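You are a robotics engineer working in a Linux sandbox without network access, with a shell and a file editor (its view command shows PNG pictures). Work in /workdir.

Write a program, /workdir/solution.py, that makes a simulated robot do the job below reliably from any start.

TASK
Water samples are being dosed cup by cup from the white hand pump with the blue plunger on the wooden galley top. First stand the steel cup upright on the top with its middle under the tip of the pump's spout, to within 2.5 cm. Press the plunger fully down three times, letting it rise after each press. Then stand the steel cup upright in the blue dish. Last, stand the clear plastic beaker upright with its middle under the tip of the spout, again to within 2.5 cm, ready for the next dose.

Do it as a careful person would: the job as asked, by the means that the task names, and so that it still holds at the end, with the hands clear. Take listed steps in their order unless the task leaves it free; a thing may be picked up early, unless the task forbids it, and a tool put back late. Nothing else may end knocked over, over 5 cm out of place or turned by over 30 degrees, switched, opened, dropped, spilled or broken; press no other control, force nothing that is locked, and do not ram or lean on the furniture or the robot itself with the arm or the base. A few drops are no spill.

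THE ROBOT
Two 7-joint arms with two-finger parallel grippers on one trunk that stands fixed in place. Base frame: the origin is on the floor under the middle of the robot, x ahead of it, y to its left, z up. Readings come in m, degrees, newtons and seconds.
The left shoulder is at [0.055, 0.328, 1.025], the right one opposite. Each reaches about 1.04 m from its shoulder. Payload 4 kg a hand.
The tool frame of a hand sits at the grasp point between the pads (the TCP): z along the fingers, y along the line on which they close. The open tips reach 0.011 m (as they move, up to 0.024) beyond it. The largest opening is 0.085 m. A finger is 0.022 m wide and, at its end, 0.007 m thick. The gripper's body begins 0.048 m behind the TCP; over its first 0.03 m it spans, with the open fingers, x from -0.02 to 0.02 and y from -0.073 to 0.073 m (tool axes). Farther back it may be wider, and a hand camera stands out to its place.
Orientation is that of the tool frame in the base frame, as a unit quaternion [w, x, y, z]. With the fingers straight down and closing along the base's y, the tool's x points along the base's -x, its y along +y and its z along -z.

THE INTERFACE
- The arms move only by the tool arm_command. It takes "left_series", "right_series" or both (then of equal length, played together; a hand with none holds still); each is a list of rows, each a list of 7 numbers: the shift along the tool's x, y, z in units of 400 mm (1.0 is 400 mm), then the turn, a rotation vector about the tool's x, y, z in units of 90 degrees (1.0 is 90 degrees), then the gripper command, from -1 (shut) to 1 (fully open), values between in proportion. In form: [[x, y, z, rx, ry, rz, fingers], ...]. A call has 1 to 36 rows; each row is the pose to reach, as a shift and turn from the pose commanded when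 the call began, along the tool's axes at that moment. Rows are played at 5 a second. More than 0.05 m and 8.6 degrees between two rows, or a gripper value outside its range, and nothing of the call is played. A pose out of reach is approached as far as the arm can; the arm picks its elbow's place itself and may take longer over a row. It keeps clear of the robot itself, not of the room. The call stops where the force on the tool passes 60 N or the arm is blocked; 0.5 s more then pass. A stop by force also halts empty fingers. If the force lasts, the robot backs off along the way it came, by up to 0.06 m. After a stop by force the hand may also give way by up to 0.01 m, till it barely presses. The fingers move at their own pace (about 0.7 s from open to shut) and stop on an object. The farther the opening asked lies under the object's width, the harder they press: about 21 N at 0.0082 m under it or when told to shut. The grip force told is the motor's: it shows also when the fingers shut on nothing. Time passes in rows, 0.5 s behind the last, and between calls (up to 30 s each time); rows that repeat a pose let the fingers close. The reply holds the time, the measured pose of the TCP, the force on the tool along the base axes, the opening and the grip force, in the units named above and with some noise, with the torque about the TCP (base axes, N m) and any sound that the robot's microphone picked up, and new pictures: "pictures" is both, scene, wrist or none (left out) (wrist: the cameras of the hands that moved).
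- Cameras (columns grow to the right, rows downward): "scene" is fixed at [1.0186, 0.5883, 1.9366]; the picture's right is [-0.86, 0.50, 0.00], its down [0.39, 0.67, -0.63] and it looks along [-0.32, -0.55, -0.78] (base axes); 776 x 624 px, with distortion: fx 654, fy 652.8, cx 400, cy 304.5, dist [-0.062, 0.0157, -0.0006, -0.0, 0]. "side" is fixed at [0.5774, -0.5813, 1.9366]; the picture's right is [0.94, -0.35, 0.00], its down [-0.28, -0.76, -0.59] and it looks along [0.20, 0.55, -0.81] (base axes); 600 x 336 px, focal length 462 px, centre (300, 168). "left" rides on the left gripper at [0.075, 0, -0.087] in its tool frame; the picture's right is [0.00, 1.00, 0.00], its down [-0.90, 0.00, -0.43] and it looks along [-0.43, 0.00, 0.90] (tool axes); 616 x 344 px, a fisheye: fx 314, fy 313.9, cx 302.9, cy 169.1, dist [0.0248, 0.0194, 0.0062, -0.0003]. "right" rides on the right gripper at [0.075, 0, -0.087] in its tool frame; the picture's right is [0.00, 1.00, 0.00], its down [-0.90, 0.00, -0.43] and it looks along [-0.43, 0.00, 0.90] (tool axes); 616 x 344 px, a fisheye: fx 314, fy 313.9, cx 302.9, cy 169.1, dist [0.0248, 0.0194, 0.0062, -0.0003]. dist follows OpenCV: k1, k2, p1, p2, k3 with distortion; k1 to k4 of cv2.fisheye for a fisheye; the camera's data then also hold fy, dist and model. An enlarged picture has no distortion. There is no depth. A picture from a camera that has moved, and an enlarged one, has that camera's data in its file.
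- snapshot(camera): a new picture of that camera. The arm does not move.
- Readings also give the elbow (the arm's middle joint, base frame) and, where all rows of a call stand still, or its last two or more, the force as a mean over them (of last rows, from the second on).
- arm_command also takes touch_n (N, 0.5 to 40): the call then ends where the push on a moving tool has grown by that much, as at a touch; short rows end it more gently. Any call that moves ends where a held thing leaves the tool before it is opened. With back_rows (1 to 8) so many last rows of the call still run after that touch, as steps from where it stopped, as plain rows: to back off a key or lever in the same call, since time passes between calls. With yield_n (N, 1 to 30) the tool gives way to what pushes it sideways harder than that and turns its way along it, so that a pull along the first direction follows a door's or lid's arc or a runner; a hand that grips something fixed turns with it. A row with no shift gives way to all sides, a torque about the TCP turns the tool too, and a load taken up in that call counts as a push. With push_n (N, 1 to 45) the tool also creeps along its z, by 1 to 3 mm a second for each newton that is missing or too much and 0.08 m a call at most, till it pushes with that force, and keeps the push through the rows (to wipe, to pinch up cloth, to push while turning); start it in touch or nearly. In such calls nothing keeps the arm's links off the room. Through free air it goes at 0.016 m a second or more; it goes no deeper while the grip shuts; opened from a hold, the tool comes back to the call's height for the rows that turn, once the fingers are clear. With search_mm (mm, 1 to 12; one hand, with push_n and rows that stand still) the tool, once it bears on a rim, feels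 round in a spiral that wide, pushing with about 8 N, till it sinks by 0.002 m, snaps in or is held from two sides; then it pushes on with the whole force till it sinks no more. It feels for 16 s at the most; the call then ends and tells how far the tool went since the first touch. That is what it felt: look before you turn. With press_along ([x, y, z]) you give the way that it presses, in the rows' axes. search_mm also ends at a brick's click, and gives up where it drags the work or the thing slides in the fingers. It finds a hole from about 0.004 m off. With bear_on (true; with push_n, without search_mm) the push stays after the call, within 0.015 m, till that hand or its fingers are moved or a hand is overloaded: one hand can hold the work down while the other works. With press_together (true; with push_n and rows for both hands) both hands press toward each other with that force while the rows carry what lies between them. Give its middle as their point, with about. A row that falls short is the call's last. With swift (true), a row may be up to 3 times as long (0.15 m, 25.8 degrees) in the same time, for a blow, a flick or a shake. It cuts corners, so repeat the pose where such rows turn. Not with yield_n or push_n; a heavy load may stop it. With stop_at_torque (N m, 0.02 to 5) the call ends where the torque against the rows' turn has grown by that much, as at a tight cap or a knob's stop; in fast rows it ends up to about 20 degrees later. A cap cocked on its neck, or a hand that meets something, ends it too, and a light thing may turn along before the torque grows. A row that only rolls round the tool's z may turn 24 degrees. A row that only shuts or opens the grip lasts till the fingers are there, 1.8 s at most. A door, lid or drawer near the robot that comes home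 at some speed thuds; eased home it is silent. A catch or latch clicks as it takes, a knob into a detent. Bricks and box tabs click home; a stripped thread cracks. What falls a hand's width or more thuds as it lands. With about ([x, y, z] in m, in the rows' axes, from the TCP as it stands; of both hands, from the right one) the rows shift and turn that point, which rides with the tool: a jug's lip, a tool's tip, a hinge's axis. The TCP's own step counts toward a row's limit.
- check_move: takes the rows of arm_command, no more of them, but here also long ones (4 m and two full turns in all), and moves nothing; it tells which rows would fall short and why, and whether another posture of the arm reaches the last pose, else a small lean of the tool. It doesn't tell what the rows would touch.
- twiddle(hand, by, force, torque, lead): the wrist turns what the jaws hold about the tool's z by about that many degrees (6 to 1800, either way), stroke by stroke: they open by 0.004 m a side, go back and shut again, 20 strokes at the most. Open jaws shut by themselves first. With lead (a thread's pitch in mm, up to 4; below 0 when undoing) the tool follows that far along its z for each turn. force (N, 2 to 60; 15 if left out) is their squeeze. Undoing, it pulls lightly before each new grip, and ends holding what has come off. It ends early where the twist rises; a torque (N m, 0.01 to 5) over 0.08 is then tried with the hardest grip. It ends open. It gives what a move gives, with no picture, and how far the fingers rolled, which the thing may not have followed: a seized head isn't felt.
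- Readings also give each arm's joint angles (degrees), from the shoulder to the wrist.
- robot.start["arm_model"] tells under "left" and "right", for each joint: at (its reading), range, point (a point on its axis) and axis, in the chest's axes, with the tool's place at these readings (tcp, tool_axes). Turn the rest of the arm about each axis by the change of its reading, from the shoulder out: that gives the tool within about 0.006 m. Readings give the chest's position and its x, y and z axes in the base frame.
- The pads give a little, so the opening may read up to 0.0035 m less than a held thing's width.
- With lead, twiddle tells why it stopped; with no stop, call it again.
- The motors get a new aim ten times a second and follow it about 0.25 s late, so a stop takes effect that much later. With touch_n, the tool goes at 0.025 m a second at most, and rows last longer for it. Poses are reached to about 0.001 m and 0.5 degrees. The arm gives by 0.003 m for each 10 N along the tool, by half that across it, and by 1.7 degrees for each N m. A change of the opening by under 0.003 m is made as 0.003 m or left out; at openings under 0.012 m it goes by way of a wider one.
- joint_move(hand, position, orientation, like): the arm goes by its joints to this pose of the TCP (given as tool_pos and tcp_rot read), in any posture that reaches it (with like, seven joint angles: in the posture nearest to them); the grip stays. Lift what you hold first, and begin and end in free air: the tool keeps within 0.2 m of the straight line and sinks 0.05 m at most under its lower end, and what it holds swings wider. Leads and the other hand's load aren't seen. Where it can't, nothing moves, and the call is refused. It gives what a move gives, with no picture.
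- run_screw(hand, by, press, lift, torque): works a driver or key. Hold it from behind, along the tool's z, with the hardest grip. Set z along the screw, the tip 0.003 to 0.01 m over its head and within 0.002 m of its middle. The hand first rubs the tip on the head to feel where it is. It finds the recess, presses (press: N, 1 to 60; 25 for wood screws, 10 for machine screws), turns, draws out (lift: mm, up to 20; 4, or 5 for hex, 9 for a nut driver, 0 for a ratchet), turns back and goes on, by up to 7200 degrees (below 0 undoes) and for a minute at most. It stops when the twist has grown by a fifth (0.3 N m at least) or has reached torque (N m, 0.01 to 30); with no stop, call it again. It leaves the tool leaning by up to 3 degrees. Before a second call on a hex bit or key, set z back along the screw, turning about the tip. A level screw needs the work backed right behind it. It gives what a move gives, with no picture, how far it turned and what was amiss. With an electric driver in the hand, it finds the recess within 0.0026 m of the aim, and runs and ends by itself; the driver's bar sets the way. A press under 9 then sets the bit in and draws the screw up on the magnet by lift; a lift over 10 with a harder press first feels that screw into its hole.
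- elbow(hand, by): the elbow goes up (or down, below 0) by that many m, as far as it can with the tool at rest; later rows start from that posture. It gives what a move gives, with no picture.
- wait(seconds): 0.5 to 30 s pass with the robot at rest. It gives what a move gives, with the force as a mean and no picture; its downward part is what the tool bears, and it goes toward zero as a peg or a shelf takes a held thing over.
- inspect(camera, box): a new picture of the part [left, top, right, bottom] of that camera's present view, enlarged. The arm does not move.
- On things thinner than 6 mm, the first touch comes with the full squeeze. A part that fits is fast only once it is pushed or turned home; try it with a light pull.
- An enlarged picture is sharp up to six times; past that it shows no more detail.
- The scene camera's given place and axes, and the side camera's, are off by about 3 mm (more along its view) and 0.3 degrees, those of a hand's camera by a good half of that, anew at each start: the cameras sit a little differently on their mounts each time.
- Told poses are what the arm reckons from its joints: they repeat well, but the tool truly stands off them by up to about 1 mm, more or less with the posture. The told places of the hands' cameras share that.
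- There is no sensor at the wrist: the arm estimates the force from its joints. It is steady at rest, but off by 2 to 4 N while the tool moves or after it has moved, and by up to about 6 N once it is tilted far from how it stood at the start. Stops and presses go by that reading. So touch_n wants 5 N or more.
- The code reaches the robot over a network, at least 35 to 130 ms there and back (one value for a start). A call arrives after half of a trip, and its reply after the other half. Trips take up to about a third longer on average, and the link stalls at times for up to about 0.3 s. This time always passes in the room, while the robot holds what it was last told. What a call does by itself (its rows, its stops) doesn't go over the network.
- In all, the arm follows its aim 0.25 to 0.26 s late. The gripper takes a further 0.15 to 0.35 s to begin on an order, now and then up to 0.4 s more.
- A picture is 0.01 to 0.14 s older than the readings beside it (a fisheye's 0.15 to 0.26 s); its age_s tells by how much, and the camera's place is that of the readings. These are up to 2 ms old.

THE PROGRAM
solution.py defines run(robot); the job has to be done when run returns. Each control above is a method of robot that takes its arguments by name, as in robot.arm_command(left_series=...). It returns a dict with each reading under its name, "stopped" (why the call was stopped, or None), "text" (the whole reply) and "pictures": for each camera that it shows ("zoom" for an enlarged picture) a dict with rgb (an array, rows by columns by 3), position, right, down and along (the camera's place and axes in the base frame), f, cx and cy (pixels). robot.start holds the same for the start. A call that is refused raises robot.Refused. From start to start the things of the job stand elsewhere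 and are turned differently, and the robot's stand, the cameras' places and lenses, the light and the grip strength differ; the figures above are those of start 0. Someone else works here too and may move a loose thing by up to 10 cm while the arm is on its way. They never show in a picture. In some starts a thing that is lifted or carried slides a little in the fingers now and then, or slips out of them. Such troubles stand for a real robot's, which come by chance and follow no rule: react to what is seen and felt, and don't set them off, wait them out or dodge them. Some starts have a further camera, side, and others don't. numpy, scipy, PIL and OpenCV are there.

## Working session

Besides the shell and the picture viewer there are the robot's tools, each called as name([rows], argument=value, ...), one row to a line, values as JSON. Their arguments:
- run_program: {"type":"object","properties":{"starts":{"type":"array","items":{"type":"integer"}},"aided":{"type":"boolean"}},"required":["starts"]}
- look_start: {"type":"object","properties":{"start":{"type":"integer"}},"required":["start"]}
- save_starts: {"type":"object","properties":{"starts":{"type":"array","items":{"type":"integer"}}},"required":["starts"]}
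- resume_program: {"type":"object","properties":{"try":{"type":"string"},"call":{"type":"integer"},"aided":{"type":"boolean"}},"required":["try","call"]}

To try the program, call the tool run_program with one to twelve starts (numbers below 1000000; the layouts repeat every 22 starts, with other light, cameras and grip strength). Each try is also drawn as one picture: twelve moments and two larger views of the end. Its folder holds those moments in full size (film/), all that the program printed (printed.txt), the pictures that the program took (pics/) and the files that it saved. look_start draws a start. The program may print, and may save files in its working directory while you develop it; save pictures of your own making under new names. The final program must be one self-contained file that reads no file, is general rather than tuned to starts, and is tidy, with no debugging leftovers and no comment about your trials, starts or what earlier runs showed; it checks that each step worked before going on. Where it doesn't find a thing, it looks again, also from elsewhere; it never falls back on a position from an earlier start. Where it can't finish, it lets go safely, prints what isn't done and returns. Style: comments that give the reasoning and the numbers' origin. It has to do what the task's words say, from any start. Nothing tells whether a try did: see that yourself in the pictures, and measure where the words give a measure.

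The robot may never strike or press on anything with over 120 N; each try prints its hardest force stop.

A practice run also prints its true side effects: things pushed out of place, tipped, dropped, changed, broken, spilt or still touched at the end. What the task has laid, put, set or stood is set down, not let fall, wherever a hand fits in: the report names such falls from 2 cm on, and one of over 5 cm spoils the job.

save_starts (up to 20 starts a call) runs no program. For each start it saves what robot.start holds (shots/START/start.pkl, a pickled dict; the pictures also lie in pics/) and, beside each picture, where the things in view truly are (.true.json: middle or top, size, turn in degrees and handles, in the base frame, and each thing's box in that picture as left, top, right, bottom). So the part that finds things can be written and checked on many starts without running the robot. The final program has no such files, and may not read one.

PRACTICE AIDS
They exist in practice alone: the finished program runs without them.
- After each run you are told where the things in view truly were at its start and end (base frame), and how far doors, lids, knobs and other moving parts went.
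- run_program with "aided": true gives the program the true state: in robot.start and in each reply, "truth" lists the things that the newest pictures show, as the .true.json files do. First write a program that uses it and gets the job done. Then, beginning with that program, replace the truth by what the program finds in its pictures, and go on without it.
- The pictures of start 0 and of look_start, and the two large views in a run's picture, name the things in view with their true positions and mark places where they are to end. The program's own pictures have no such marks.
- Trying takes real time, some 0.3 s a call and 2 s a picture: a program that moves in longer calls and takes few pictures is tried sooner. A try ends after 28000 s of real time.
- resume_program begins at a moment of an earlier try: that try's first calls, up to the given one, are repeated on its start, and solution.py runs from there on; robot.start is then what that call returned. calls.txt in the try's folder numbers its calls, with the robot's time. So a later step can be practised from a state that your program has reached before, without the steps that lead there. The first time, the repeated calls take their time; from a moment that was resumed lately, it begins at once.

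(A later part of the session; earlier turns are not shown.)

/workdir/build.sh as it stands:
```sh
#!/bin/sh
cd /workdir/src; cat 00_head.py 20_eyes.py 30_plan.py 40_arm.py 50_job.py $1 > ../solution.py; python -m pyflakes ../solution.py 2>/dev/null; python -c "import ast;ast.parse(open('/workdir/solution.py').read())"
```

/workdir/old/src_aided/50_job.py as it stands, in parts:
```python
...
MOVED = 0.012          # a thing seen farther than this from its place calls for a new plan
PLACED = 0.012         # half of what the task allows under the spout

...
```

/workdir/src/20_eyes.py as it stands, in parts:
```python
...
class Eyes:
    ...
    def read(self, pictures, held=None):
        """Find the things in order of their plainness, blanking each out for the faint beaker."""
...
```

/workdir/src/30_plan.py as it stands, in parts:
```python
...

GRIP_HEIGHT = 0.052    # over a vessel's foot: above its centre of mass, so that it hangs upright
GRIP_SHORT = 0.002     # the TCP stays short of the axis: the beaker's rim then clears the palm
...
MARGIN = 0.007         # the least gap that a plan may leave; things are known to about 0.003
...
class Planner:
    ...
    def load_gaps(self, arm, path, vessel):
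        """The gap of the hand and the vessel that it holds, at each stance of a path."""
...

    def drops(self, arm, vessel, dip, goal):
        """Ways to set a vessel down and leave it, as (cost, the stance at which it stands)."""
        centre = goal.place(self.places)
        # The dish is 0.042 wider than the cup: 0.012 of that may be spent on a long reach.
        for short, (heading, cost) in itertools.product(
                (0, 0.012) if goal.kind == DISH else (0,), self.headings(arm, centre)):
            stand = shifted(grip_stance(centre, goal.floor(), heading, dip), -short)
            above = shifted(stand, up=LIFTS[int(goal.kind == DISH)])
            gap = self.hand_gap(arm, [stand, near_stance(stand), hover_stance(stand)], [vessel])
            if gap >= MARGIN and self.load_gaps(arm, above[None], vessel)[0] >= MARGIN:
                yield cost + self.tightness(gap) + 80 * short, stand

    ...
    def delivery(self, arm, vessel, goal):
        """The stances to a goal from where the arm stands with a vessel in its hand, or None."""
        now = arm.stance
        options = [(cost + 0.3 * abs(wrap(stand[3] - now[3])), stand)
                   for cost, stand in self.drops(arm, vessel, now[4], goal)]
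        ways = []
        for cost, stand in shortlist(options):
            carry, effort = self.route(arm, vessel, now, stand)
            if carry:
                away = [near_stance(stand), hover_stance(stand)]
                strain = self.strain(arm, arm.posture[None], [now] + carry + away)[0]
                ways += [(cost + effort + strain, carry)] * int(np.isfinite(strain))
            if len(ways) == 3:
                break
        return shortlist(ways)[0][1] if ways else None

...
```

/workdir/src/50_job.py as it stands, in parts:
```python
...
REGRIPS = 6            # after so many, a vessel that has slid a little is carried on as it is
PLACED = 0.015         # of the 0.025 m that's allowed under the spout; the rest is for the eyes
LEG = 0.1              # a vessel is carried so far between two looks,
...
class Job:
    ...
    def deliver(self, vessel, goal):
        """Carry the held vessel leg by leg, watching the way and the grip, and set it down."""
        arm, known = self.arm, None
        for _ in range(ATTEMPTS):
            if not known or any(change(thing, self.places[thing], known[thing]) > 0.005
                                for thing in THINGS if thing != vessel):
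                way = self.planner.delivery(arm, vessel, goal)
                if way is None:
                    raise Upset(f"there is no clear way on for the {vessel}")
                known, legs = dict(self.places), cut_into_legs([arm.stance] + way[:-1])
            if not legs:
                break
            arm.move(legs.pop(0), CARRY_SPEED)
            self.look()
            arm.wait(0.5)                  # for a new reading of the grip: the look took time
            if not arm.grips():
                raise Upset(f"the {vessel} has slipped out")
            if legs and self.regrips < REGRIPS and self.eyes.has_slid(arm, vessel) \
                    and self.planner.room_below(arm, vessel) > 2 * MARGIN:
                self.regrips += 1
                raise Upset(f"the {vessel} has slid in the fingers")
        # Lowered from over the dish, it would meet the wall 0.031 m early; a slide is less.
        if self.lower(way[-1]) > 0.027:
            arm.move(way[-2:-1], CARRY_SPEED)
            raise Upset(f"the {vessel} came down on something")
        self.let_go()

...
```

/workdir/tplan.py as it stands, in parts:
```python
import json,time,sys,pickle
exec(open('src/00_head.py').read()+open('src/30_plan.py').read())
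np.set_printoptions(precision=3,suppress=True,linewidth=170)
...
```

```bash
cd /workdir; python - <<'E'
s=open('src/30_plan.py').read()
s=s.replace("GRIP_HEIGHT = 0.052    # over a vessel's foot: above its centre of mass, so that it hangs upright","GRIP_HEIGHT = 0.054    # over a vessel's foot: it hangs upright, and the fingers clear the dish")
s=s.replace("def drops(self, arm, vessel, dip, goal):","def drops(self, arm, vessel, dip, goal, margin=MARGIN):")
s=s.replace("if gap >= MARGIN and self.load_gaps(arm, above[None], vessel)[0] >= MARGIN:","if min(gap, self.load_gaps(arm, above[None], vessel)[0]) >= margin:")
s=s.replace('''        """The stances to a goal from where the arm stands with a vessel in its hand, or None."""
''','''        """The stances to a goal for a held vessel, or None. Half the margin will do by now, so
        that a plan isn't lost to a millimetre's change in what is seen."""
''').replace("self.drops(arm, vessel, now[4], goal)]","self.drops(arm, vessel, now[4], goal, MARGIN / 2)]")
open('src/30_plan.py','w').write(s)
s=open('src/50_job.py').read()
s=s.replace("PLACED = 0.015 ","PLACED = 0.012 ")
s=s.replace("known[thing]) > 0.005","known[thing]) > MARGIN")
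open('src/50_job.py','w').write(s)
E
(python tplan.py 0 1 2 3 4 5 6 7 8 9 10 > /tmp/p1.txt 2>&1 &  python tplan.py 11 12 13 14 15 16 17 18 19 20 21 > /tmp/p2.txt 2>&1; wait); cat /tmp/p1.txt /tmp/p2.txt | grep -E "^start|NONE|detour|dip 42|dip 20|0.115" | cut -c1-150 | tr '\n' ' ' | sed 's/start/\nstart/g' | cut -c1-300; ./build.sh dev_tail.py
```

```text
start 0 
start 11 
```

run_program(starts=[110,111,112,113,116,117])

```text
start 110: the program ran to its end; ended at 293 s after 238 calls; force stops 0; side effects: none; picture: runs/013_start110/film.png
truly, at the start (base frame, m): steel cup middle [0.862, 0.055, 0.94], turned -42.0 degrees; galley top top [0.78, 0.07, 0.9], turned -90.0 degrees; galley pump plunger middle [0.96, -0.25, 1.084], slid to -0.0 (shut 0.0, open 0.03); weighing dish middle [0.708, 0.257, 0.917], turned -115.0 degrees; mixing beaker middle [0.611, 0.057, 0.938], turned -175.0 degrees; filter cleaning crank middle [0.443, -0.518, 1.125], turned to 0.0 degrees (shut 0.0, open 360.0)
truly, at the end (base frame, m): steel cup middle [0.71, 0.27, 0.944], turned 5.0 degrees; galley top top [0.78, 0.07, 0.9], turned -90.0 degrees; galley pump plunger middle [0.96, -0.25, 1.084], slid to -0.0 (shut 0.0, open 0.03); weighing dish middle [0.708, 0.257, 0.917], turned -115.0 degrees; mixing beaker middle [0.864, -0.244, 0.938], turned 149.0 degrees; cross screwdriver middle [0.776, -0.464, 0.955], turned -176.0 degrees; filter cleaning crank middle [0.443, -0.518, 1.125], turned to 0.0 degrees (shut 0.0, open 360.0); spanner middle [0.807, -0.56, 0.944], turned 175.0 degrees; tape measure middle [0.696, -0.642, 0.973], turned 175.0 degrees
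truly, parts that move: galley pump plunger slides from 0 (shut) to 30 (open) mm: -0 at the start, -0 to 30 on the way, -0 at the end; filter cleaning crank turns from 0 (shut) to 360 (open) degrees: 0 at the start, 0 to 0 on the way, 0 at the end; cutlery drawer slides from 0 (shut) to 320 (open) mm: 0 at the start, 0 to 0 on the way, 0 at the end; galley side flap turns from 0 (shut) to 90 (open) degrees: -0 at the start, -0 to -0 on the way, -0 at the end
Planning anew: the clear beaker has slid in the fingers.
Done: the dosed cup stands in the dish and the beaker under the spout.
robot time 292.2 looks 48

start 111: the program ran to its end; ended at 250 s after 212 calls; force stops 0; side effects: none; picture: runs/013_start111/film.png
truly, at the start (base frame, m): steel cup middle [0.492, -0.612, 0.94], turned 7.0 degrees; galley top top [0.566, -0.537, 0.9], turned -135.0 degrees; galley pump plunger middle [0.467, -0.891, 1.084], slid to -0.0 (shut 0.0, open 0.03); weighing dish middle [0.616, -0.235, 0.917], turned -64.0 degrees; mixing beaker middle [0.257, -0.683, 0.938], turned 31.0 degrees; filter cleaning crank middle [-0.088, -0.715, 1.125], turned to 0.0 degrees (shut 0.0, open 360.0); cross screwdriver middle [0.185, -0.913, 0.955], turned 139.0 degrees; spanner middle [0.139, -1.002, 0.944], turned 130.0 degrees; tape measure middle [0.003, -0.981, 0.973], turned 130.0 degrees
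truly, at the end (base frame, m): steel cup middle [0.617, -0.222, 0.944], turned 81.0 degrees; galley top top [0.566, -0.537, 0.9], turned -135.0 degrees; galley pump plunger middle [0.467, -0.891, 1.084], slid to -0.0 (shut 0.0, open 0.03); weighing dish middle [0.616, -0.235, 0.917], turned -64.0 degrees; mixing beaker middle [0.402, -0.828, 0.938], turned 46.0 degrees; cross screwdriver middle [0.185, -0.913, 0.955], turned 139.0 degrees
truly, parts that move: galley pump plunger slides from 0 (shut) to 30 (open) mm: -0 at the start, -0 to 30 on the way, -0 at the end; filter cleaning crank turns from 0 (shut) to 360 (open) degrees: 0 at the start, 0 to 0 on the way, 0 at the end; cutlery drawer slides from 0 (shut) to 320 (open) mm: 0 at the start, 0 to 0 on the way, 0 at the end; galley side flap turns from 0 (shut) to 90 (open) degrees: -0 at the start, -0 to -0 on the way, -0 at the end
Planning anew: the steel cup isn't to be seen from here.
Done: the dosed cup stands in the dish and the beaker under the spout.
robot time 249.8 looks 43

start 112: the program ran to its end; ended at 198 s after 170 calls; force stops 0; side effects: none; picture: runs/013_start112/film.png
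truly, at the start (base frame, m): steel cup middle [0.663, 0.307, 0.94], turned -73.0 degrees; galley top top [0.537, 0.566, 0.9], turned -45.0 degrees; galley pump plunger middle [0.891, 0.467, 1.084], slid to -0.0 (shut 0.0, open 0.03); weighing dish middle [0.526, 0.611, 0.917], turned 112.0 degrees; mixing beaker middle [0.771, 0.576, 0.938], turned 173.0 degrees; dust extractor start button middle [0.335, -0.363, 1.11], slid to -0.0 (shut 0.0, open 0.005); dust extractor stop button middle [0.289, -0.409, 1.11], slid to -0.0 (shut 0.0, open 0.005); filter cleaning crank middle [0.715, -0.088, 1.125], turned to 0.0 degrees (shut 0.0, open 360.0)
truly, at the end (base frame, m): steel cup middle [0.526, 0.611, 0.944], turned -19.0 degrees; galley top top [0.537, 0.566, 0.9], turned -45.0 degrees; galley pump plunger middle [0.891, 0.467, 1.084], slid to -0.0 (shut 0.0, open 0.03); weighing dish middle [0.526, 0.611, 0.917], turned 112.0 degrees; mixing beaker middle [0.825, 0.393, 0.938], turned 169.0 degrees; dust extractor start button middle [0.335, -0.363, 1.11], slid to -0.0 (shut 0.0, open 0.005); dust extractor stop button middle [0.289, -0.409, 1.11], slid to -0.0 (shut 0.0, open 0.005); cross screwdriver middle [0.913, 0.185, 0.955], turned -131.0 degrees; filter cleaning crank middle [0.715, -0.088, 1.125], turned to 0.0 degrees (shut 0.0, open 360.0); spanner middle [1.002, 0.139, 0.944], turned -140.0 degrees
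truly, parts that move: galley pump plunger slides from 0 (shut) to 30 (open) mm: -0 at the start, -0 to 30 on the way, -0 at the end; dust extractor start button slides from 0 (shut) to 5 (open) mm: -0 at the start, -0 to -0 on the way, -0 at the end; dust extractor stop button slides from 0 (shut) to 5 (open) mm: -0 at the start, -0 to -0 on the way, -0 at the end; filter cleaning crank turns from 0 (shut) to 360 (open) degrees: 0 at the start, 0 to 0 on the way, 0 at the end; cutlery drawer slides from 0 (shut) to 320 (open) mm: 0 at the start, 0 to 0 on the way, 0 at the end
Done: the dosed cup stands in the dish and the beaker under the spout.
robot time 197.3 looks 34

start 113: the program ran to its end; ended at 266 s after 224 calls; force stops 0; side effects: none; picture: runs/013_start113/film.png
truly, at the start (base frame, m): steel cup middle [0.632, -0.071, 0.94], turned 96.0 degrees; galley top top [0.78, 0.02, 0.9], turned -90.0 degrees; galley pump plunger middle [0.96, -0.3, 1.084], slid to -0.0 (shut 0.0, open 0.03); weighing dish middle [0.787, 0.266, 0.917], turned -64.0 degrees; mixing beaker middle [0.88, -0.011, 0.938], turned 68.0 degrees; filter cleaning crank middle [0.443, -0.568, 1.125], turned to 0.0 degrees (shut 0.0, open 360.0); dust extractor start button middle [-0.02, -0.494, 1.11], slid to -0.0 (shut 0.0, open 0.005)
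truly, at the end (base frame, m): steel cup middle [0.786, 0.269, 0.944], turned 127.0 degrees; galley top top [0.78, 0.02, 0.9], turned -90.0 degrees; galley pump plunger middle [0.96, -0.3, 1.084], slid to -0.0 (shut 0.0, open 0.03); weighing dish middle [0.787, 0.266, 0.917], turned -64.0 degrees; mixing beaker middle [0.86, -0.301, 0.938], turned 59.0 degrees; cross screwdriver middle [0.776, -0.514, 0.955], turned -176.0 degrees; filter cleaning crank middle [0.443, -0.568, 1.125], turned to 0.0 degrees (shut 0.0, open 360.0); spanner middle [0.807, -0.61, 0.944], turned 175.0 degrees; tape measure middle [0.696, -0.692, 0.973], turned 175.0 degrees
truly, parts that move: galley pump plunger slides from 0 (shut) to 30 (open) mm: -0 at the start, -0 to 30 on the way, -0 at the end; filter cleaning crank turns from 0 (shut) to 360 (open) degrees: 0 at the start, 0 to 0 on the way, 0 at the end; dust extractor start button slides from 0 (shut) to 5 (open) mm: -0 at the start, -0 to -0 on the way, -0 at the end; cutlery drawer slides from 0 (shut) to 320 (open) mm: 0 at the start, 0 to 0 on the way, 0 at the end; galley side flap turns from 0 (shut) to 90 (open) degrees: -0 at the start, -0 to -0 on the way, -0 at the end
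Done: the dosed cup stands in the dish and the beaker under the spout.
robot time 265.8 looks 45

start 116: the program ran to its end; ended at 309 s after 262 calls; force stops 0; side effects: none; picture: runs/013_start116/film.png
truly, at the start (base frame, m): steel cup middle [0.675, -0.092, 0.94], turned 121.0 degrees; galley top top [0.78, 0.02, 0.9], turned -90.0 degrees; galley pump plunger middle [0.96, -0.3, 1.084], slid to -0.0 (shut 0.0, open 0.03); weighing dish middle [0.943, 0.074, 0.917], turned 30.0 degrees; mixing beaker middle [0.749, -0.314, 0.938], turned 81.0 degrees; filter cleaning crank middle [0.443, -0.568, 1.125], turned to 0.0 degrees (shut 0.0, open 360.0)
truly, at the end (base frame, m): steel cup middle [0.947, 0.074, 0.944], turned 135.0 degrees; galley top top [0.78, 0.02, 0.9], turned -90.0 degrees; galley pump plunger middle [0.96, -0.3, 1.084], slid to -0.0 (shut 0.0, open 0.03); weighing dish middle [0.943, 0.074, 0.917], turned 30.0 degrees; mixing beaker middle [0.864, -0.302, 0.938], turned 97.0 degrees; cross screwdriver middle [0.776, -0.514, 0.955], turned -176.0 degrees; filter cleaning crank middle [0.443, -0.568, 1.125], turned to 0.0 degrees (shut 0.0, open 360.0); spanner middle [0.807, -0.61, 0.944], turned 175.0 degrees
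truly, parts that move: galley pump plunger slides from 0 (shut) to 30 (open) mm: -0 at the start, -0 to 30 on the way, -0 at the end; filter cleaning crank turns from 0 (shut) to 360 (open) degrees: 0 at the start, 0 to 0 on the way, 0 at the end; cutlery drawer slides from 0 (shut) to 320 (open) mm: 0 at the start, 0 to 0 on the way, 0 at the end
Done: the dosed cup stands in the dish and the beaker under the spout.
robot time 308.5 looks 53

start 117: the program ran to its end; ended at 266 s after 242 calls; force stops 0; side effects: none; picture: runs/013_start117/film.png
truly, at the start (base frame, m): steel cup middle [0.768, -0.011, 0.94], turned 99.0 degrees; galley top top [0.78, 0.02, 0.9], turned -90.0 degrees; galley pump plunger middle [0.96, -0.3, 1.084], slid to -0.0 (shut 0.0, open 0.03); weighing dish middle [0.696, 0.242, 0.917], turned -22.0 degrees; mixing beaker middle [0.897, -0.025, 0.938], turned 76.0 degrees; filter cleaning crank middle [0.443, -0.568, 1.125], turned to 0.0 degrees (shut 0.0, open 360.0); dust extractor start button middle [-0.02, -0.494, 1.11], slid to -0.0 (shut 0.0, open 0.005)
truly, at the end (base frame, m): steel cup middle [0.698, 0.241, 0.944], turned 107.0 degrees; galley top top [0.78, 0.02, 0.9], turned -90.0 degrees; galley pump plunger middle [0.96, -0.3, 1.084], slid to -0.0 (shut 0.0, open 0.03); weighing dish middle [0.696, 0.242, 0.917], turned -22.0 degrees; mixing beaker middle [0.864, -0.304, 0.938], turned 57.0 degrees; cross screwdriver middle [0.776, -0.514, 0.955], turned -176.0 degrees; filter cleaning crank middle [0.443, -0.568, 1.125], turned to 0.0 degrees (shut 0.0, open 360.0)
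truly, parts that move: galley pump plunger slides from 0 (shut) to 30 (open) mm: -0 at the start, -0 to 30 on the way, -0 at the end; filter cleaning crank turns from 0 (shut) to 360 (open) degrees: 0 at the start, 0 to 0 on the way, 0 at the end; dust extractor start button slides from 0 (shut) to 5 (open) mm: -0 at the start, -0 to -0 on the way, -0 at the end; cutlery drawer slides from 0 (shut) to 320 (open) mm: 0 at the start, 0 to 0 on the way, 0 at the end; galley side flap turns from 0 (shut) to 90 (open) degrees: -0 at the start, -0 to -0 on the way, -0 at the end
Planning anew: the clear beaker isn't to be seen from here.
Done: the dosed cup stands in the dish and the beaker under the spout.
robot time 265.7 looks 51
```

```bash
cd /workdir; ls; wc -l src/*; cat build.sh; cat tplan.py; cat /tmp/p1.txt /tmp/p2.txt
```

```text
build.sh
cam.py
crops.py
data.py
exp_head.py
kin.py
mkexp.py
mont.py
old
pics
runs
shots
solution.py
solution_aided.py
src
start0
summ.py
t1.py
t10.py
t11.py
t12.py
t2.py
t3.py
t4.py
t5.py
t6.py
t7.py
t8.py
t9.py
t_del.py
t_ev.py
t_ev2.py
t_looks.py
t_survey.py
tplan.py
tsee.py
v
  126 src/00_head.py
  433 src/20_eyes.py
  484 src/30_plan.py
  114 src/40_arm.py
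  315 src/50_job.py
   24 src/aided_eyes.py
   64 src/dev_tail.py
 1560 total
#!/bin/sh
cd /workdir/src; cat 00_head.py 20_eyes.py 30_plan.py 40_arm.py 50_job.py $1 > ../solution.py; python -m pyflakes ../solution.py 2>/dev/null; python -c "import ast;ast.parse(open('/workdir/solution.py').read())"
import json,time,sys,pickle
exec(open('src/00_head.py').read()+open('src/30_plan.py').read())
np.set_printoptions(precision=3,suppress=True,linewidth=170)
def start(i): return pickle.load(open(f'shots/{i}/start.pkl','rb'))
def places_of(things):
    th={t['name']:t for t in things}; P={}
    for n,k in [('steel cup',CUP),('mixing beaker',BEAKER),('weighing dish',DISH)]:
        if n in th: P[k]=np.r_[th[n]['centre'][:2],np.radians(th[n]['yaw'])*(k==DISH)]
    if 'galley top' in th:
        P[TOP]=np.r_[th['galley top']['top'][:2],np.radians(th['galley top']['yaw'])]
        if 'galley pump plunger' in th: P[PUMP]=np.r_[th['galley pump plunger']['centre'][:2],P[TOP][2]-np.pi/2]
    return P
def truth(i): return places_of(json.load(open(f'shots/{i}/pics/000_scene.true.json'))['things'])
class FakeArm:
    def __init__(s,st,side): s.side=side; s.chain=Chain(st,side); s.posture=np.radians(st[side+'_joint angles']); s.home=s.posture
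    def idle_balls(s):
        b,r=s.chain.balls(s.home[None]); return b[0],r
def desc(p):
    if p is None: return 'NONE'
    if not p.carry: return f'{p.arm.side} dip {np.degrees(p.approach[0][4]):.0f} head {np.degrees(p.approach[0][3]):.0f} q {np.degrees(p.posture).round()}'
    return f'{p.arm.side} dip {np.degrees(p.approach[0][4]):.0f} head {np.degrees(p.approach[0][3]):.0f}->{np.degrees(p.carry[-1][3]):.0f} lifts {[round(float(c[2]-TOP_Z-GRIP_HEIGHT),3) for c in p.carry]} len {sum(apart(a,b) for a,b in zip(p.carry,p.carry[1:])):.2f} cost {p.cost:.2f} q {np.degrees(p.posture).round()}'
def job(st,P,log=print):
    arms=[FakeArm(st,s) for s in ('right','left')]
    def adv(p):
        for a in arms:
            if a is not p.arm: a.posture=a.home
        s=p.approach+p.carry+([near_stance(p.carry[-1]),hover_stance(p.carry[-1])] if p.carry else p.approach[1::-1])
        p.arm.posture=p.arm.chain.track(p.posture[None],densify(s))[0][0,-1]
    ok=True
    for v,g in [(CUP,Goal(PUMP)),(None,None),(CUP,Goal(DISH)),(BEAKER,Goal(PUMP))]:
        t=time.time(); pl=Planner(arms,P)
        p=pl.pressing() if v is None else pl.transfer(v,g)
        if p is None and v:
            d=pl.detour(v,g); log('   detour',d,'%.1fs'%(time.time()-t))
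            if d:
                p=pl.transfer(*d); log('     ',desc(p)); adv(p); P[d[0]]=np.r_[d[1].spot,0]; p=pl.transfer(v,g)
        log('  ',v.name if v else 'press',desc(p),'%.1fs'%(time.time()-t))
        if p: adv(p)
        else: ok=False
        if v: P[v]=np.r_[g.place(P),g.floor()-TOP_Z]
    return ok
if __name__=='__main__':
  for i in map(int,sys.argv[1:]):
    print('start',i); job(start(i),truth(i))
start 0
Traceback (most recent call last):
  File "/workdir/tplan.py", line 44, in <module>
    print('start',i); job(start(i),truth(i))
                      ~~~^^^^^^^^^^^^^^^^^^^
  File "/workdir/tplan.py", line 32, in job
    p=pl.pressing() if v is None else pl.transfer(v,g)
                                      ~~~~~~~~~~~^^^^^
  File "<string>", line 491, in transfer
  File "<string>", line 388, in picks
  File "<string>", line 377, in headings
AttributeError: 'FakeArm' object has no attribute 'failed'
start 11
Traceback (most recent call last):
  File "/workdir/tplan.py", line 44, in <module>
    print('start',i); job(start(i),truth(i))
                      ~~~^^^^^^^^^^^^^^^^^^^
  File "/workdir/tplan.py", line 32, in job
    p=pl.pressing() if v is None else pl.transfer(v,g)
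                                      ~~~~~~~~~~~^^^^^
  File "<string>", line 491, in transfer
  File "<string>", line 388, in picks
  File "<string>", line 377, in headings
AttributeError: 'FakeArm' object has no attribute 'failed'
```

```bash
cd /workdir; cat src/00_head.py src/20_eyes.py
```

```text
"""Dose a steel cup at the galley pump, stand it in the dish, and put the beaker under the spout.

Things are found by fitting their known outlines to the pictures. The spout leaves no room for a
hand above a vessel, so both are taken from the side, with the fingers dipped and the hand's camera
on top. Every move is first played through on a model of the arm, the hand and what is on the top.

Lengths are in m, angles in radians. A "stance" of the hand is [x, y, z, heading, dip]. A thing's
"pose" is [x, y, turn]; a vessel has no turn, and its third number is its lift over the top.
"""
import contextlib
import itertools
from dataclasses import dataclass

import cv2
import numpy as np
from scipy.spatial.transform import Rotation

# Sizes of the furniture and the things, measured in close and enlarged pictures.
TOP_Z = 0.900                          # the galley top over the floor
TOP_HALF = np.array([0.39, 0.24])      # half its length and depth
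CAP_R, CAP_Z, CAP_THICK = 0.022, 1.095, 0.014      # the plunger's blue cap, raised
STROKE = 0.030                         # the plunger's travel
BARREL_R, BARREL_Z = 0.020, 1.035
PLATE_HALF, PLATE_Z = 0.035, 0.906     # the pump's square foot
SPOUT_R = 0.0065
SPOUT = np.array([[0.020, 1.020], [0.082, 1.032], [0.093, 1.025], [0.100, 1.011]])  # (out, z)
DISH_HALF, DISH_Z = np.array([0.06, 0.08]), 0.935
DISH_TAPER, DISH_FLOOR = 0.005, 0.004  # how far its walls lean out, and its floor's thickness


@dataclass(frozen=True)
class Vessel:
    """A slightly conical cup: the radii of its foot and rim, and its height."""
    name: str
    foot: float
    rim: float
    height: float

    def __str__(self):
        return self.name


CUP = Vessel("steel cup", 0.030, 0.036, 0.080)
BEAKER = Vessel("clear beaker", 0.030, 0.040, 0.075)
DISH, PUMP, CAP, TOP = "blue dish", "pump", "plunger", "galley top"
THINGS = (PUMP, DISH, CUP, BEAKER)     # from the plainest to the faintest


class Upset(Exception):
    """A step didn't go as planned; the hand is to be cleared and the step planned anew."""


class Moved(Exception):
    """Things aren't where the plan has them; it's to be made anew."""


class GiveUp(Exception):
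    """The job can't be carried on safely."""


# ------------------------------------------------------------------------------------ geometry

CIRCLE = np.linspace(0, 2 * np.pi, 24, endpoint=False)


def unit(angle):
    return np.stack([np.cos(angle), np.sin(angle)], -1)


def bearing(vector):
    return np.arctan2(vector[1], vector[0])


def wrap(angle):
    return (angle + np.pi) % (2 * np.pi) - np.pi


def length(vectors):
    return np.linalg.norm(vectors, axis=-1)


def apart(a, b):
    """The distance between two poses or points, seen from above."""
    return length(a[..., :2] - b[..., :2])


def grid(*axes):
    return np.stack(np.meshgrid(*axes, indexing="ij"), -1).reshape(-1, len(axes))


def lifted(flat, z):
    return np.concatenate([flat, np.broadcast_to(z, flat.shape[:-1])[..., None]], -1)


def to_local(points, pose):
    """The x and y of points in the frame of a pose."""
    return (points[..., :2] - pose[:2]) @ unit(np.array([pose[2], pose[2] + np.pi / 2])).T


def to_base(local, poses):
    """Points given by x and y in the frames of many poses, in one row for each pose."""
    ahead, left = unit(poses[:, 2:3]), unit(poses[:, 2:3] + np.pi / 2)
    return poses[:, None, :2] + local[..., :1] * ahead + local[..., 1:2] * left


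def within(points, pose, half):
    """Whether points lie over a rectangle of these half sizes."""
    return (abs(to_local(points, pose)) <= half).all(-1)


def ring(poses, radius, z, angles=CIRCLE):
    return lifted(poses[:, None, :2] + radius * unit(angles), z)


def spout_tip(pump):
    return pump[:2] + SPOUT[-1, 0] * unit(pump[2])


def floor_at(spots, places):
    """The lift of a vessel that stands at these spots: on the top, or on the dish's floor."""
    return DISH_FLOOR * (DISH in places and within(spots, places[DISH], DISH_HALF))


def change(thing, pose, other):
    """How far a thing's outline differs between two poses."""
    return apart(pose, other) + (thing == DISH) * DISH_HALF[1] * abs(np.sin(pose[2] - other[2]))


# -------------------------------------------------------------------------------------- seeing

class View:
    """A picture as logarithms of its colours, whose differences don't depend on the exposure."""

    def __init__(self, name, picture):
        self.name, self.camera = name, picture
        self.eye = np.array(picture["position"], float)
        self.axes = np.array([picture[axis] for axis in ("right", "down", "along")], float)
        # Adding 10 keeps the grain of near-black pixels small.
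        self.logs = cv2.GaussianBlur(np.log(picture["rgb"].astype(np.float32) + 10), (0, 0), 0.7)

    def project(self, points):
        camera = self.camera
        x, y, z = np.moveaxis((points - self.eye) @ self.axes.T, -1, 0)
        off_axis = np.hypot(x, y) + 1e-9
        angle = np.arctan2(off_axis, z)
        if camera.get("model") == "fisheye":
            radius = angle * np.polyval([*camera["dist"][::-1], 1], angle ** 2)
        else:
            radius = np.tan(np.minimum(angle, 1.2))      # 69 degrees is outside these pictures
            radius = radius * np.polyval([*camera.get("dist", [0, 0])[1::-1], 1], radius ** 2)
        scale = radius / off_axis
        return np.stack([camera["cx"] + camera["f"] * x * scale,
                         camera["cy"] + camera.get("fy", camera["f"]) * y * scale], -1)

    def colours(self, points):
        """The colours at a table of points; NaN where they're hidden or outside the picture."""
        return cv2.remap(self.logs, self.project(points).astype(np.float32), None,
                         cv2.INTER_LINEAR, borderValue=(np.nan,) * 3)

    def hide(self, bodies):
        """Blank out convex bodies, each given by its points."""
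        for points in bodies:
            if ((points - self.eye) @ self.axes[2]).min() > 0:
                pixels = np.clip(self.project(points), -5000, 5000).round().astype(np.int32)
                cv2.fillConvexPoly(self.logs, cv2.convexHull(pixels), (np.nan,) * 3)

    def pixel_size(self, pose):
        return length(np.r_[pose[:2], TOP_Z + 0.07] - self.eye) / self.camera["f"]

    def error(self, pose):
        """How far off a fit may be: three pixels, drawn out where the view is a grazing one."""
        ray = self.eye - np.r_[pose[:2], TOP_Z + 0.07]
        return 3 * self.pixel_size(pose) * length(ray) / ray[2]


def warmth(logs):
    """Red over blue: about 0.4 for the pine top, 0.1 for white and steel, -1 for blue plastic."""
    return logs[..., 0] - logs[..., 2]


def light(logs):
    return logs[..., 1]


# Evidence, of which -1 to 1 counts, that a material begins between two colours: one just inside
# an outline, one just outside. Each divisor is about half of the material's usual step.

def pine_edge(inside, outside):
    step = (light(inside) - light(outside) + warmth(inside) - warmth(outside)) / 0.3
    return np.where(warmth(inside) < 0.15, -0.5, step)


def blue_edge(inside, outside):
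    """Blue against blue counts a little, since a blue cart may be what's behind."""
    blue_in, blue_out = (np.clip((0.1 - warmth(side)) / 0.5, 0, 1) for side in (inside, outside))
    return 1.3 * blue_in - 0.8 * blue_out - 0.3


def pale_edge(inside, outside):
    """White and polished parts are cooler than the pine, and much lighter than all else."""
    step = np.maximum((warmth(outside) - warmth(inside)) / 0.15,
                      (light(inside) - light(outside) - 0.3) / 0.4)
    return np.where(warmth(inside) < -0.45, -0.5, step)


def steel_edge(inside, outside):
    """The cup's mouth is dark, and less blue than the dish even where it mirrors that."""
    step = np.maximum((light(outside) - light(inside)) / 0.6,
                      (warmth(inside) - warmth(outside) - 0.2) / 0.5)
    return np.where(np.exp(inside[..., 2]) - np.exp(inside[..., 0]) > 70, -0.5, step)


def veil_edge(inside, outside):
    """Clear plastic lays a grey veil: it dims pine or cools it, and lightens what's dark.

    Across the pine's own grain red changes by half of what blue does; that much is discounted.
    """
    red, _, blue = np.moveaxis(inside - outside, -1, 0)
    on_pine = (warmth(outside) > 0.1) & (light(outside) > np.log(110))
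    return np.where(on_pine, np.maximum((blue / 2 - red) / 0.05, (blue - red) / 0.12), red / 0.15)


def cone_outline(poses, eye, foot, rim, low, high):
    """An upright cone seen from above: 10 points on its sides, then far rim and near foot."""
    facing = bearing((eye[:2] - poses[:, :2]).T)[:, None]
    at_eye = foot + (rim - foot) * (eye[2] - low) / (high - low)
    flank = np.arccos(np.clip(at_eye / (apart(eye, poses)[:, None] + 1e-9), -1, 1))
    sides = [ring(poses, foot + share * (rim - foot), low + share * (high - low),
                  facing + flank * [-1, 1]) for share in np.linspace(0.1, 0.9, 5)]
    far = ring(poses, rim, high, facing + flank + (np.pi - flank) * np.linspace(0, 2, 18))
    near = ring(poses, foot, low, facing + flank * np.linspace(-0.85, 0.85, 8))
    return np.concatenate([*sides, far, near], 1)


def box_outline(poses, eye, half, low, high, count, taper=0):
    """A box's outline: the foot of each wall that faces the eye, and the top of the others."""
    along, parts = np.linspace(-0.8, 0.8, count), []
    for axis, sign in itertools.product((0, 1), (-1, 1)):
        side = np.roll(np.c_[np.full(count, sign), along], axis, 1)
        top = lifted(to_base(side * half, poses), high)
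        foot = lifted(to_base(side * (half - taper), poses), low)
        normal = lifted(sign * (high - low) * unit(poses[:, 2:3] + axis * np.pi / 2), -taper)
        parts.append(np.where(((eye - top) * normal).sum(-1, keepdims=True) > 0, foot, top))
    return np.concatenate(parts, 1)


def spout_axis(poses):
    out = np.linspace(BARREL_R + 0.01, SPOUT[-1, 0], 9)
    return lifted(to_base(np.c_[out, 0 * out], poses), np.interp(out, *SPOUT.T))


def outlines(thing, poses, eye, grow):
    """A thing's outlines at many poses, with its sizes grown a little, and their materials."""
    if thing == TOP:
        return [(pine_edge, box_outline(poses, eye, TOP_HALF + grow, TOP_Z, TOP_Z, 12))]
    if thing == DISH:
        return [(blue_edge, box_outline(poses, eye, DISH_HALF + grow, TOP_Z + 0.002, DISH_Z, 7,
                                        DISH_TAPER))]
    if thing == PUMP:
        axis, radius = spout_axis(poses), BARREL_R + grow
        across = np.cross(np.gradient(axis, axis=1), axis - eye)
        across *= max(SPOUT_R + grow, 0) / length(across)[..., None]
        barrel = cone_outline(poses, eye, radius, radius, TOP_Z + 0.02, BARREL_Z)[:, :10]
        return [*outlines(CAP, poses * [1, 1, 0], eye, grow), (pale_edge, barrel),
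                (pale_edge, box_outline(poses, eye, PLATE_HALF + grow, TOP_Z, PLATE_Z, 4)),
                (pale_edge, np.concatenate([axis + across, axis - across], 1))]
    lift = poses[:, 2:3]
    if thing == CAP:
        radius, top = CAP_R + grow, CAP_Z + lift
        return [(blue_edge, cone_outline(poses, eye, radius, radius, top - CAP_THICK, top)[:, 8::2])]
    if thing == CUP:                       # its outside mirrors the top, so only its mouth counts
        return [(steel_edge, ring(poses, CUP.rim - 0.0025 + grow, TOP_Z + lift + CUP.height))]
    return [(veil_edge, cone_outline(poses, eye, thing.foot + grow, thing.rim + grow,
                                     TOP_Z + lift, TOP_Z + lift + thing.height))]


def bodies(thing, pose):
    """Convex pieces that together cover a thing, with 0.004 m to spare."""
    poses = pose[None]

    def box(half, high):
        corners = to_base(grid((-1, 1), (-1, 1)) * (half + 0.004), poses)[0]
        return np.vstack([lifted(corners, TOP_Z), lifted(corners, high)])

    def cone(foot, rim, low, high):
        return np.vstack([ring(poses, foot + 0.004, low)[0], ring(poses, rim + 0.004, high)[0]])

    if thing == DISH:
        return [box(DISH_HALF, DISH_Z)]
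    if thing != PUMP:
        return [cone(thing.foot, thing.rim, TOP_Z + pose[2], TOP_Z + pose[2] + thing.height)]
    axis, cube = spout_axis(poses)[0], grid(*[(-1, 1)] * 3) * SPOUT_R
    return [cone(BARREL_R, CAP_R, TOP_Z, CAP_Z), box(PLATE_HALF, PLATE_Z),
            *(np.vstack([a + cube, b + cube]) for a, b in zip(axis, axis[1:]))]


def finger_bodies(arm):
    """Each finger's tip and knuckle, as far as the hand's own camera sees them."""
    (position, axes), inner = arm.pose, arm.width / 2 - 0.003
    tip = [(inner, 0.015), (inner + 0.012, 0.015), (inner, -0.03), (inner + 0.019, -0.03)]
    knuckle = [(inner + 0.019, -0.022), (0.076, -0.045), (inner, -0.03), (0.02, -0.07), (0.076, -0.07)]
    return [position + np.array([[x, side * y, z] for y, z in part for x in (-0.012, 0.013)]) @ axes.T
            for side in (-1, 1) for part in (tip, knuckle)]


def finger_offset(view, arm):
    """How far to the tool's +y the open fingers seem to be, if both stand against a light ground.

    The camera can sit 0.003 m off its told place, which is all that the beaker has to spare.
    """
    position, axes = arm.pose
    across = arm.width / 2 + np.arange(-0.007, 0.007, 0.0002)
    edges = []
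    for side in (-1, 1):
        pad = grid([-0.011], side * across, np.linspace(-0.015, 0.003, 8))    # over its lower edge
        shade = light(view.colours((position + pad @ axes.T).reshape(len(across), -1, 3)))
        shade = np.exp(shade).mean(1)
        fall = shade[:-6] - shade[6:]
        if not (fall.max() > 40 and shade[0] > 2.5 * shade[-15]):
            return None
        edges.append(side * across[fall.argmax() + 3])
    return np.mean(edges)


def match(view, thing, poses, slack):
    """For each pose, the mean evidence of edges within some slack, and the share that's in sight."""
    if len(poses) > 4000:
        return np.hstack([match(view, thing, half, slack) for half in np.array_split(poses, 2)])
    evidence = []
    for (edge, inner), (_, outer) in zip(*(outlines(thing, poses, view.eye, sign * slack)
                                           for sign in (-1, 1))):
        inside, outside = view.colours(inner), view.colours(outer)
        hidden = np.isnan(inside + outside)[..., 0]
        evidence.append(np.where(hidden, np.nan, np.clip(edge(inside, outside), -1, 1)))
    evidence = np.concatenate(evidence, 1)
    return np.array([np.nan_to_num(evidence).mean(1), np.isfinite(evidence).mean(1)])


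# The turn that shifts a thing's outline by 1 m. The pump is bolted square to the top, whose long
# edges give its turn better than its own spout does.
TURN_RATE = {TOP: 1 / 0.4, DISH: 1 / 0.08}
CLUTTER = 0.35         # the evidence that grain and stains give to the best of many outlines
FOUND = 0.15           # the rating that counts as a sighting, and the head start of the old place
PUSHED = 0.13          # someone may move a thing by 0.1 m; farther off, it needs more evidence
CLEAR = 0.5            # the evidence from which one view's fit is trusted to the pixel


@dataclass
class Fit:
    """A thing's best pose in one view, the evidence for it, and the share that's in sight."""
    view: View
    pose: np.ndarray
    evidence: float
    seen: float


def refine(view, thing, pose, coarse, freedom=None):
    """The best fit within three coarse steps of a pose; freedom scales its third number's steps."""
    pixel = view.pixel_size(pose)
    freedom = TURN_RATE.get(thing, 0) if freedom is None else freedom
    for step in (coarse, coarse / 2.5, coarse / 6):
        shifts, slack = step * np.arange(-3, 4), max(step, 1.2 * pixel, 0.001)
        poses = pose + grid(shifts, shifts, np.unique(shifts * freedom))
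        score, _ = match(view, thing, poses, slack)
        # Poses within the slack of the true one score alike, so take the middle of the plateau.
        plateau = apart(poses, poses[score.argmax()]) < 2.1 * slack
        pose = np.average(poses, 0, plateau * np.exp((score - score.max()) / 0.02))
    # A camera's error in its own height shifts the tall pump's cap against its foot.
    slack = max(step, 1.6 * pixel, 0.004 if thing == PUMP else 0.002)
    return Fit(view, pose, *match(view, thing, pose[None], slack)[:, 0])


def examine(views, thing, pose, step):
    """Each view's own fit near a pose, since their cameras disagree by up to 0.02 m."""
    return [refine(view, thing, pose, max(step / 2, 0.005)) for view in views
            if match(view, thing, pose[None], step)[1, 0] > 0.3]


def rating(fits):
    """The evidence of all views beyond that of clutter; a view of an empty place counts against."""
    return sum(fit.evidence - CLUTTER * fit.seen for fit in fits)


def search_poses(thing, places):
    """Everywhere that a thing may be, and the step between these poses."""
    if thing == TOP:
        poses = grid(np.arange(0.2, 1.1, 0.03), np.arange(-1, 1, 0.03), np.radians(range(0, 180, 6)))
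        return poses[length(poses[:, :2]) < 1.1], 0.03       # within the arms' reach
    top, step = places[TOP], {DISH: 0.015, PUMP: 0.01}.get(thing, 0.007)
    spots = to_base(grid(*(np.arange(0.01 - half, half, step) for half in TOP_HALF)), top[None])[0]
    if thing == DISH:
        return np.vstack([lifted(spots, turn) for turn in np.radians(range(0, 180, 15))]), step
    if thing == PUMP:                                        # its spout points in over the top
        return lifted(spots, top[2] - np.copysign(np.pi / 2, to_local(spots, top)[:, 1])), step
    return lifted(spots, floor_at(spots, places)), step


def candidates(views, thing, places, count):
    """The fits at the best few poses that are well apart, by the evidence of all views together."""
    poses, step = search_poses(thing, places)
    score = sum([1, -CLUTTER / 2] @ match(view, thing, poses, 0.9 * step) for view in views)
    for _ in range(count):
        best = poses[score.argmax()]
        turned = abs(np.sin(poses[:, 2] - best[2])) > 0.5
        score[(apart(poses, best) < 4 * step) & ~turned] = -np.inf
        yield examine(views, thing, best, step)


class Eyes:
    """Keeps the things' places up to date, from the fixed cameras and those of the hands."""

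    def __init__(self, robot, arms):
        self.robot, self.arms = robot, {arm.side: arm for arm in arms}
        self.fixed = [name for name in ("scene", "side") if name in robot.start["pictures"]]
        self.places, self.errors = {}, {}
        self.offsets = {name: [] for name in [*self.fixed, *self.arms]}    # of each camera's place
        self.latest = {}                   # each camera's newest picture
        self.in_hand = None                # the held vessel's pose in the frame of the stance

    def picture(self, name):
        self.latest[name] = self.robot.snapshot(camera=name)["pictures"][name]
        return self.latest[name]

    def view(self, name, picture):
        """The view of a picture, with the camera's place put right as far as that is known."""
        view, offsets = View(name, picture), self.offsets[name]
        if name in self.arms:
            arm = self.arms[name]
            offset = finger_offset(view, arm) if arm.width > 0.083 else None
            offsets += [] if offset is None else [offset]
            view.eye -= np.median(offsets or [0]) * arm.pose[1][:, 1]
        elif offsets:
            view.eye[:2] += np.median(offsets, 0)
        return view

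    def views(self, pictures, held=None):
        """The views of some pictures, without the robot and what it holds."""
        views = [self.view(name, picture) for name, picture in pictures.items()]
        for view, arm in itertools.product(views, self.arms.values()):
            if view.name == arm.side:
                view.hide(finger_bodies(arm))
            else:
                centres, radii = arm.chain.balls(arm.posture[None])
                view.hide(centre + 1.15 * radius * unit(CIRCLE) @ view.axes[:2]
                          for centre, radius in zip(centres[0], radii))
            if held:
                view.hide(bodies(held, self.places[held]))
        return views

    def error(self, fit):
        """A fit's likely error; a fixed camera adds 0.012 m until a hand's has put it right."""
        unchecked = fit.view.name in self.fixed and not self.offsets[fit.view.name]
        return (fit.view.error(fit.pose) + 0.002) / max(fit.evidence, 0.1) ** 2 + 0.012 * unchecked

    def best(self, fits):
        return min(fits, key=lambda fit: self.error(fit) + (fit.evidence < CLUTTER * fit.seen))

    def survey(self, pictures):
        """Find the top, and the things on it. The bench behind it is of the same wood, so of
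        the best few rectangles the one is taken that also bears the pump and the dish."""
        views, choices = self.views(pictures), []
        for fits in filter(None, candidates(views, TOP, {}, 4)):
            top = max(fits, key=lambda fit: fit.evidence).pose
            borne = [max(map(rating, candidates(views, thing, {TOP: top}, 2))) for thing in (PUMP, DISH)]
            if max(borne) > FOUND:
                choices.append((rating(fits) + sum(borne), top))
        if choices:
            self.places[TOP] = max(choices, key=lambda choice: choice[0])[1]
            self.read(pictures)

    def look(self, arm, held=None, wide=True):
        """Look from a hand and, if wide, from the fixed cameras; returns the things' sightings."""
        pictures = {name: self.picture(name) for name in [arm.side] + self.fixed * wide}
        if held:
            self.expect(held, held_pose(arm.stance))
        unchecked = [name for name in self.fixed if not self.offsets[name]]
        sightings = self.read(pictures, held)
        if any(self.offsets[name] for name in unchecked):
            sightings = self.read(pictures, held)
        return sightings

    def expect(self, thing, pose):
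        """Take a place on trust, until the thing is next seen."""
        self.places[thing], self.errors[thing] = pose, np.inf

    def read(self, pictures, held=None):
        """Find the things in order of their plainness, blanking each out for the faint beaker."""
        views, sightings = self.views(pictures, held), {}
        for thing in THINGS:
            if thing == BEAKER:
                for view, other in itertools.product(views, {PUMP, DISH, CUP} & set(self.places)):
                    view.hide(bodies(other, self.places[other]))
            fits = self.find(views, thing) if thing != held else None
            if fits:
                sightings[thing] = self.best(fits)
                self.update(thing, sightings[thing])
                self.compare(sightings[thing], fits)
        return sightings

    def find(self, views, thing):
        """The fits of a thing where it was or, if it's loose and plainer there, somewhere else."""
        old, options = self.places.get(thing), []
        if old is not None:
            fits = examine(views, thing, old, 0.01)
            hidden = 1 - max((fit.seen for fit in fits), default=0)
            options.append((rating(fits) + FOUND + CLUTTER * hidden, fits))
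        if old is None or options[0][0] < (FOUND if thing == PUMP else 1):
            for fits in filter(None, candidates(views, thing, self.places, 3)):
                far = old is not None and apart(fits[0].pose, old) > PUSHED
                options.append((rating(fits) - 2 * FOUND * far, fits))
        worth, fits = max(options, key=lambda option: option[0], default=(0, []))
        return fits if min(worth, rating(fits)) > FOUND else None

    def update(self, thing, fit):
        """A sighting replaces a finer one only if the two can't both be right."""
        error, old = self.error(fit), self.errors.get(thing, np.inf)
        if error > 1.2 * old:
            if thing == PUMP or change(thing, fit.pose, self.places[thing]) < min(error, 0.02):
                return
        self.places[thing], self.errors[thing] = fit.pose, error

    def compare(self, close, fits):
        """A thing that a hand sees from close by shows how far off the fixed cameras are."""
        if close.view.name in self.arms and close.evidence > CLEAR and self.error(close) < 0.012:
            for fit in fits:
                if fit.view.name in self.fixed and fit.evidence > CLEAR:
                    told = np.array(fit.view.camera["position"])
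                    self.offsets[fit.view.name].append((close.pose - fit.pose + fit.view.eye - told)[:2])

    def note_grip(self, arm, vessel):
        """Remember where the hand's camera sees a vessel that has just been taken."""
        view = self.view(arm.side, self.picture(arm.side))
        expected = held_pose(arm.stance)
        fit = refine(view, vessel, expected, 0.0015, 1)
        self.in_hand = np.r_[to_local(fit.pose, np.r_[expected[:2], arm.stance[3]]),
                             fit.pose[2] - expected[2]]

    def has_slid(self, arm, vessel):
        """Whether the held vessel's outline fits clearly better 0.005 m or more from where it was.

        It turns about the line between the pads; that is its rim's shift at a tilt of 10 degrees.
        """
        view = self.view(arm.side, self.latest[arm.side])
        expected = held_pose(arm.stance)
        shifts = np.arange(-0.024, 0.0241, 0.0015)
        moves = self.in_hand + grid(shifts, [0], shifts[:-8])
        poses = lifted(to_base(moves[:, :2], np.r_[expected[:2], arm.stance[3]][None])[0],
                       expected[2] + moves[:, 2])
        score, _ = match(view, vessel, poses, 0.0015)
        stayed = length(moves - self.in_hand) < 0.005
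        return score[~stayed].max() > score[stayed].max() + 0.08

    def plunger_is_down(self, arm):
        """Whether the cap fits clearly better 0.008 m or more under its raised height."""
        view = self.view(arm.side, self.latest[arm.side])
        lifts = np.arange(-STROKE, 0.005, 0.002)
        poses = lifted(np.tile(self.places[PUMP][:2], (len(lifts), 1)), lifts)
        score, _ = match(view, CAP, poses, 0.004)
        return score[lifts < -0.008].max() > max(score[lifts > -0.005].max() + 0.15, CLUTTER)
```

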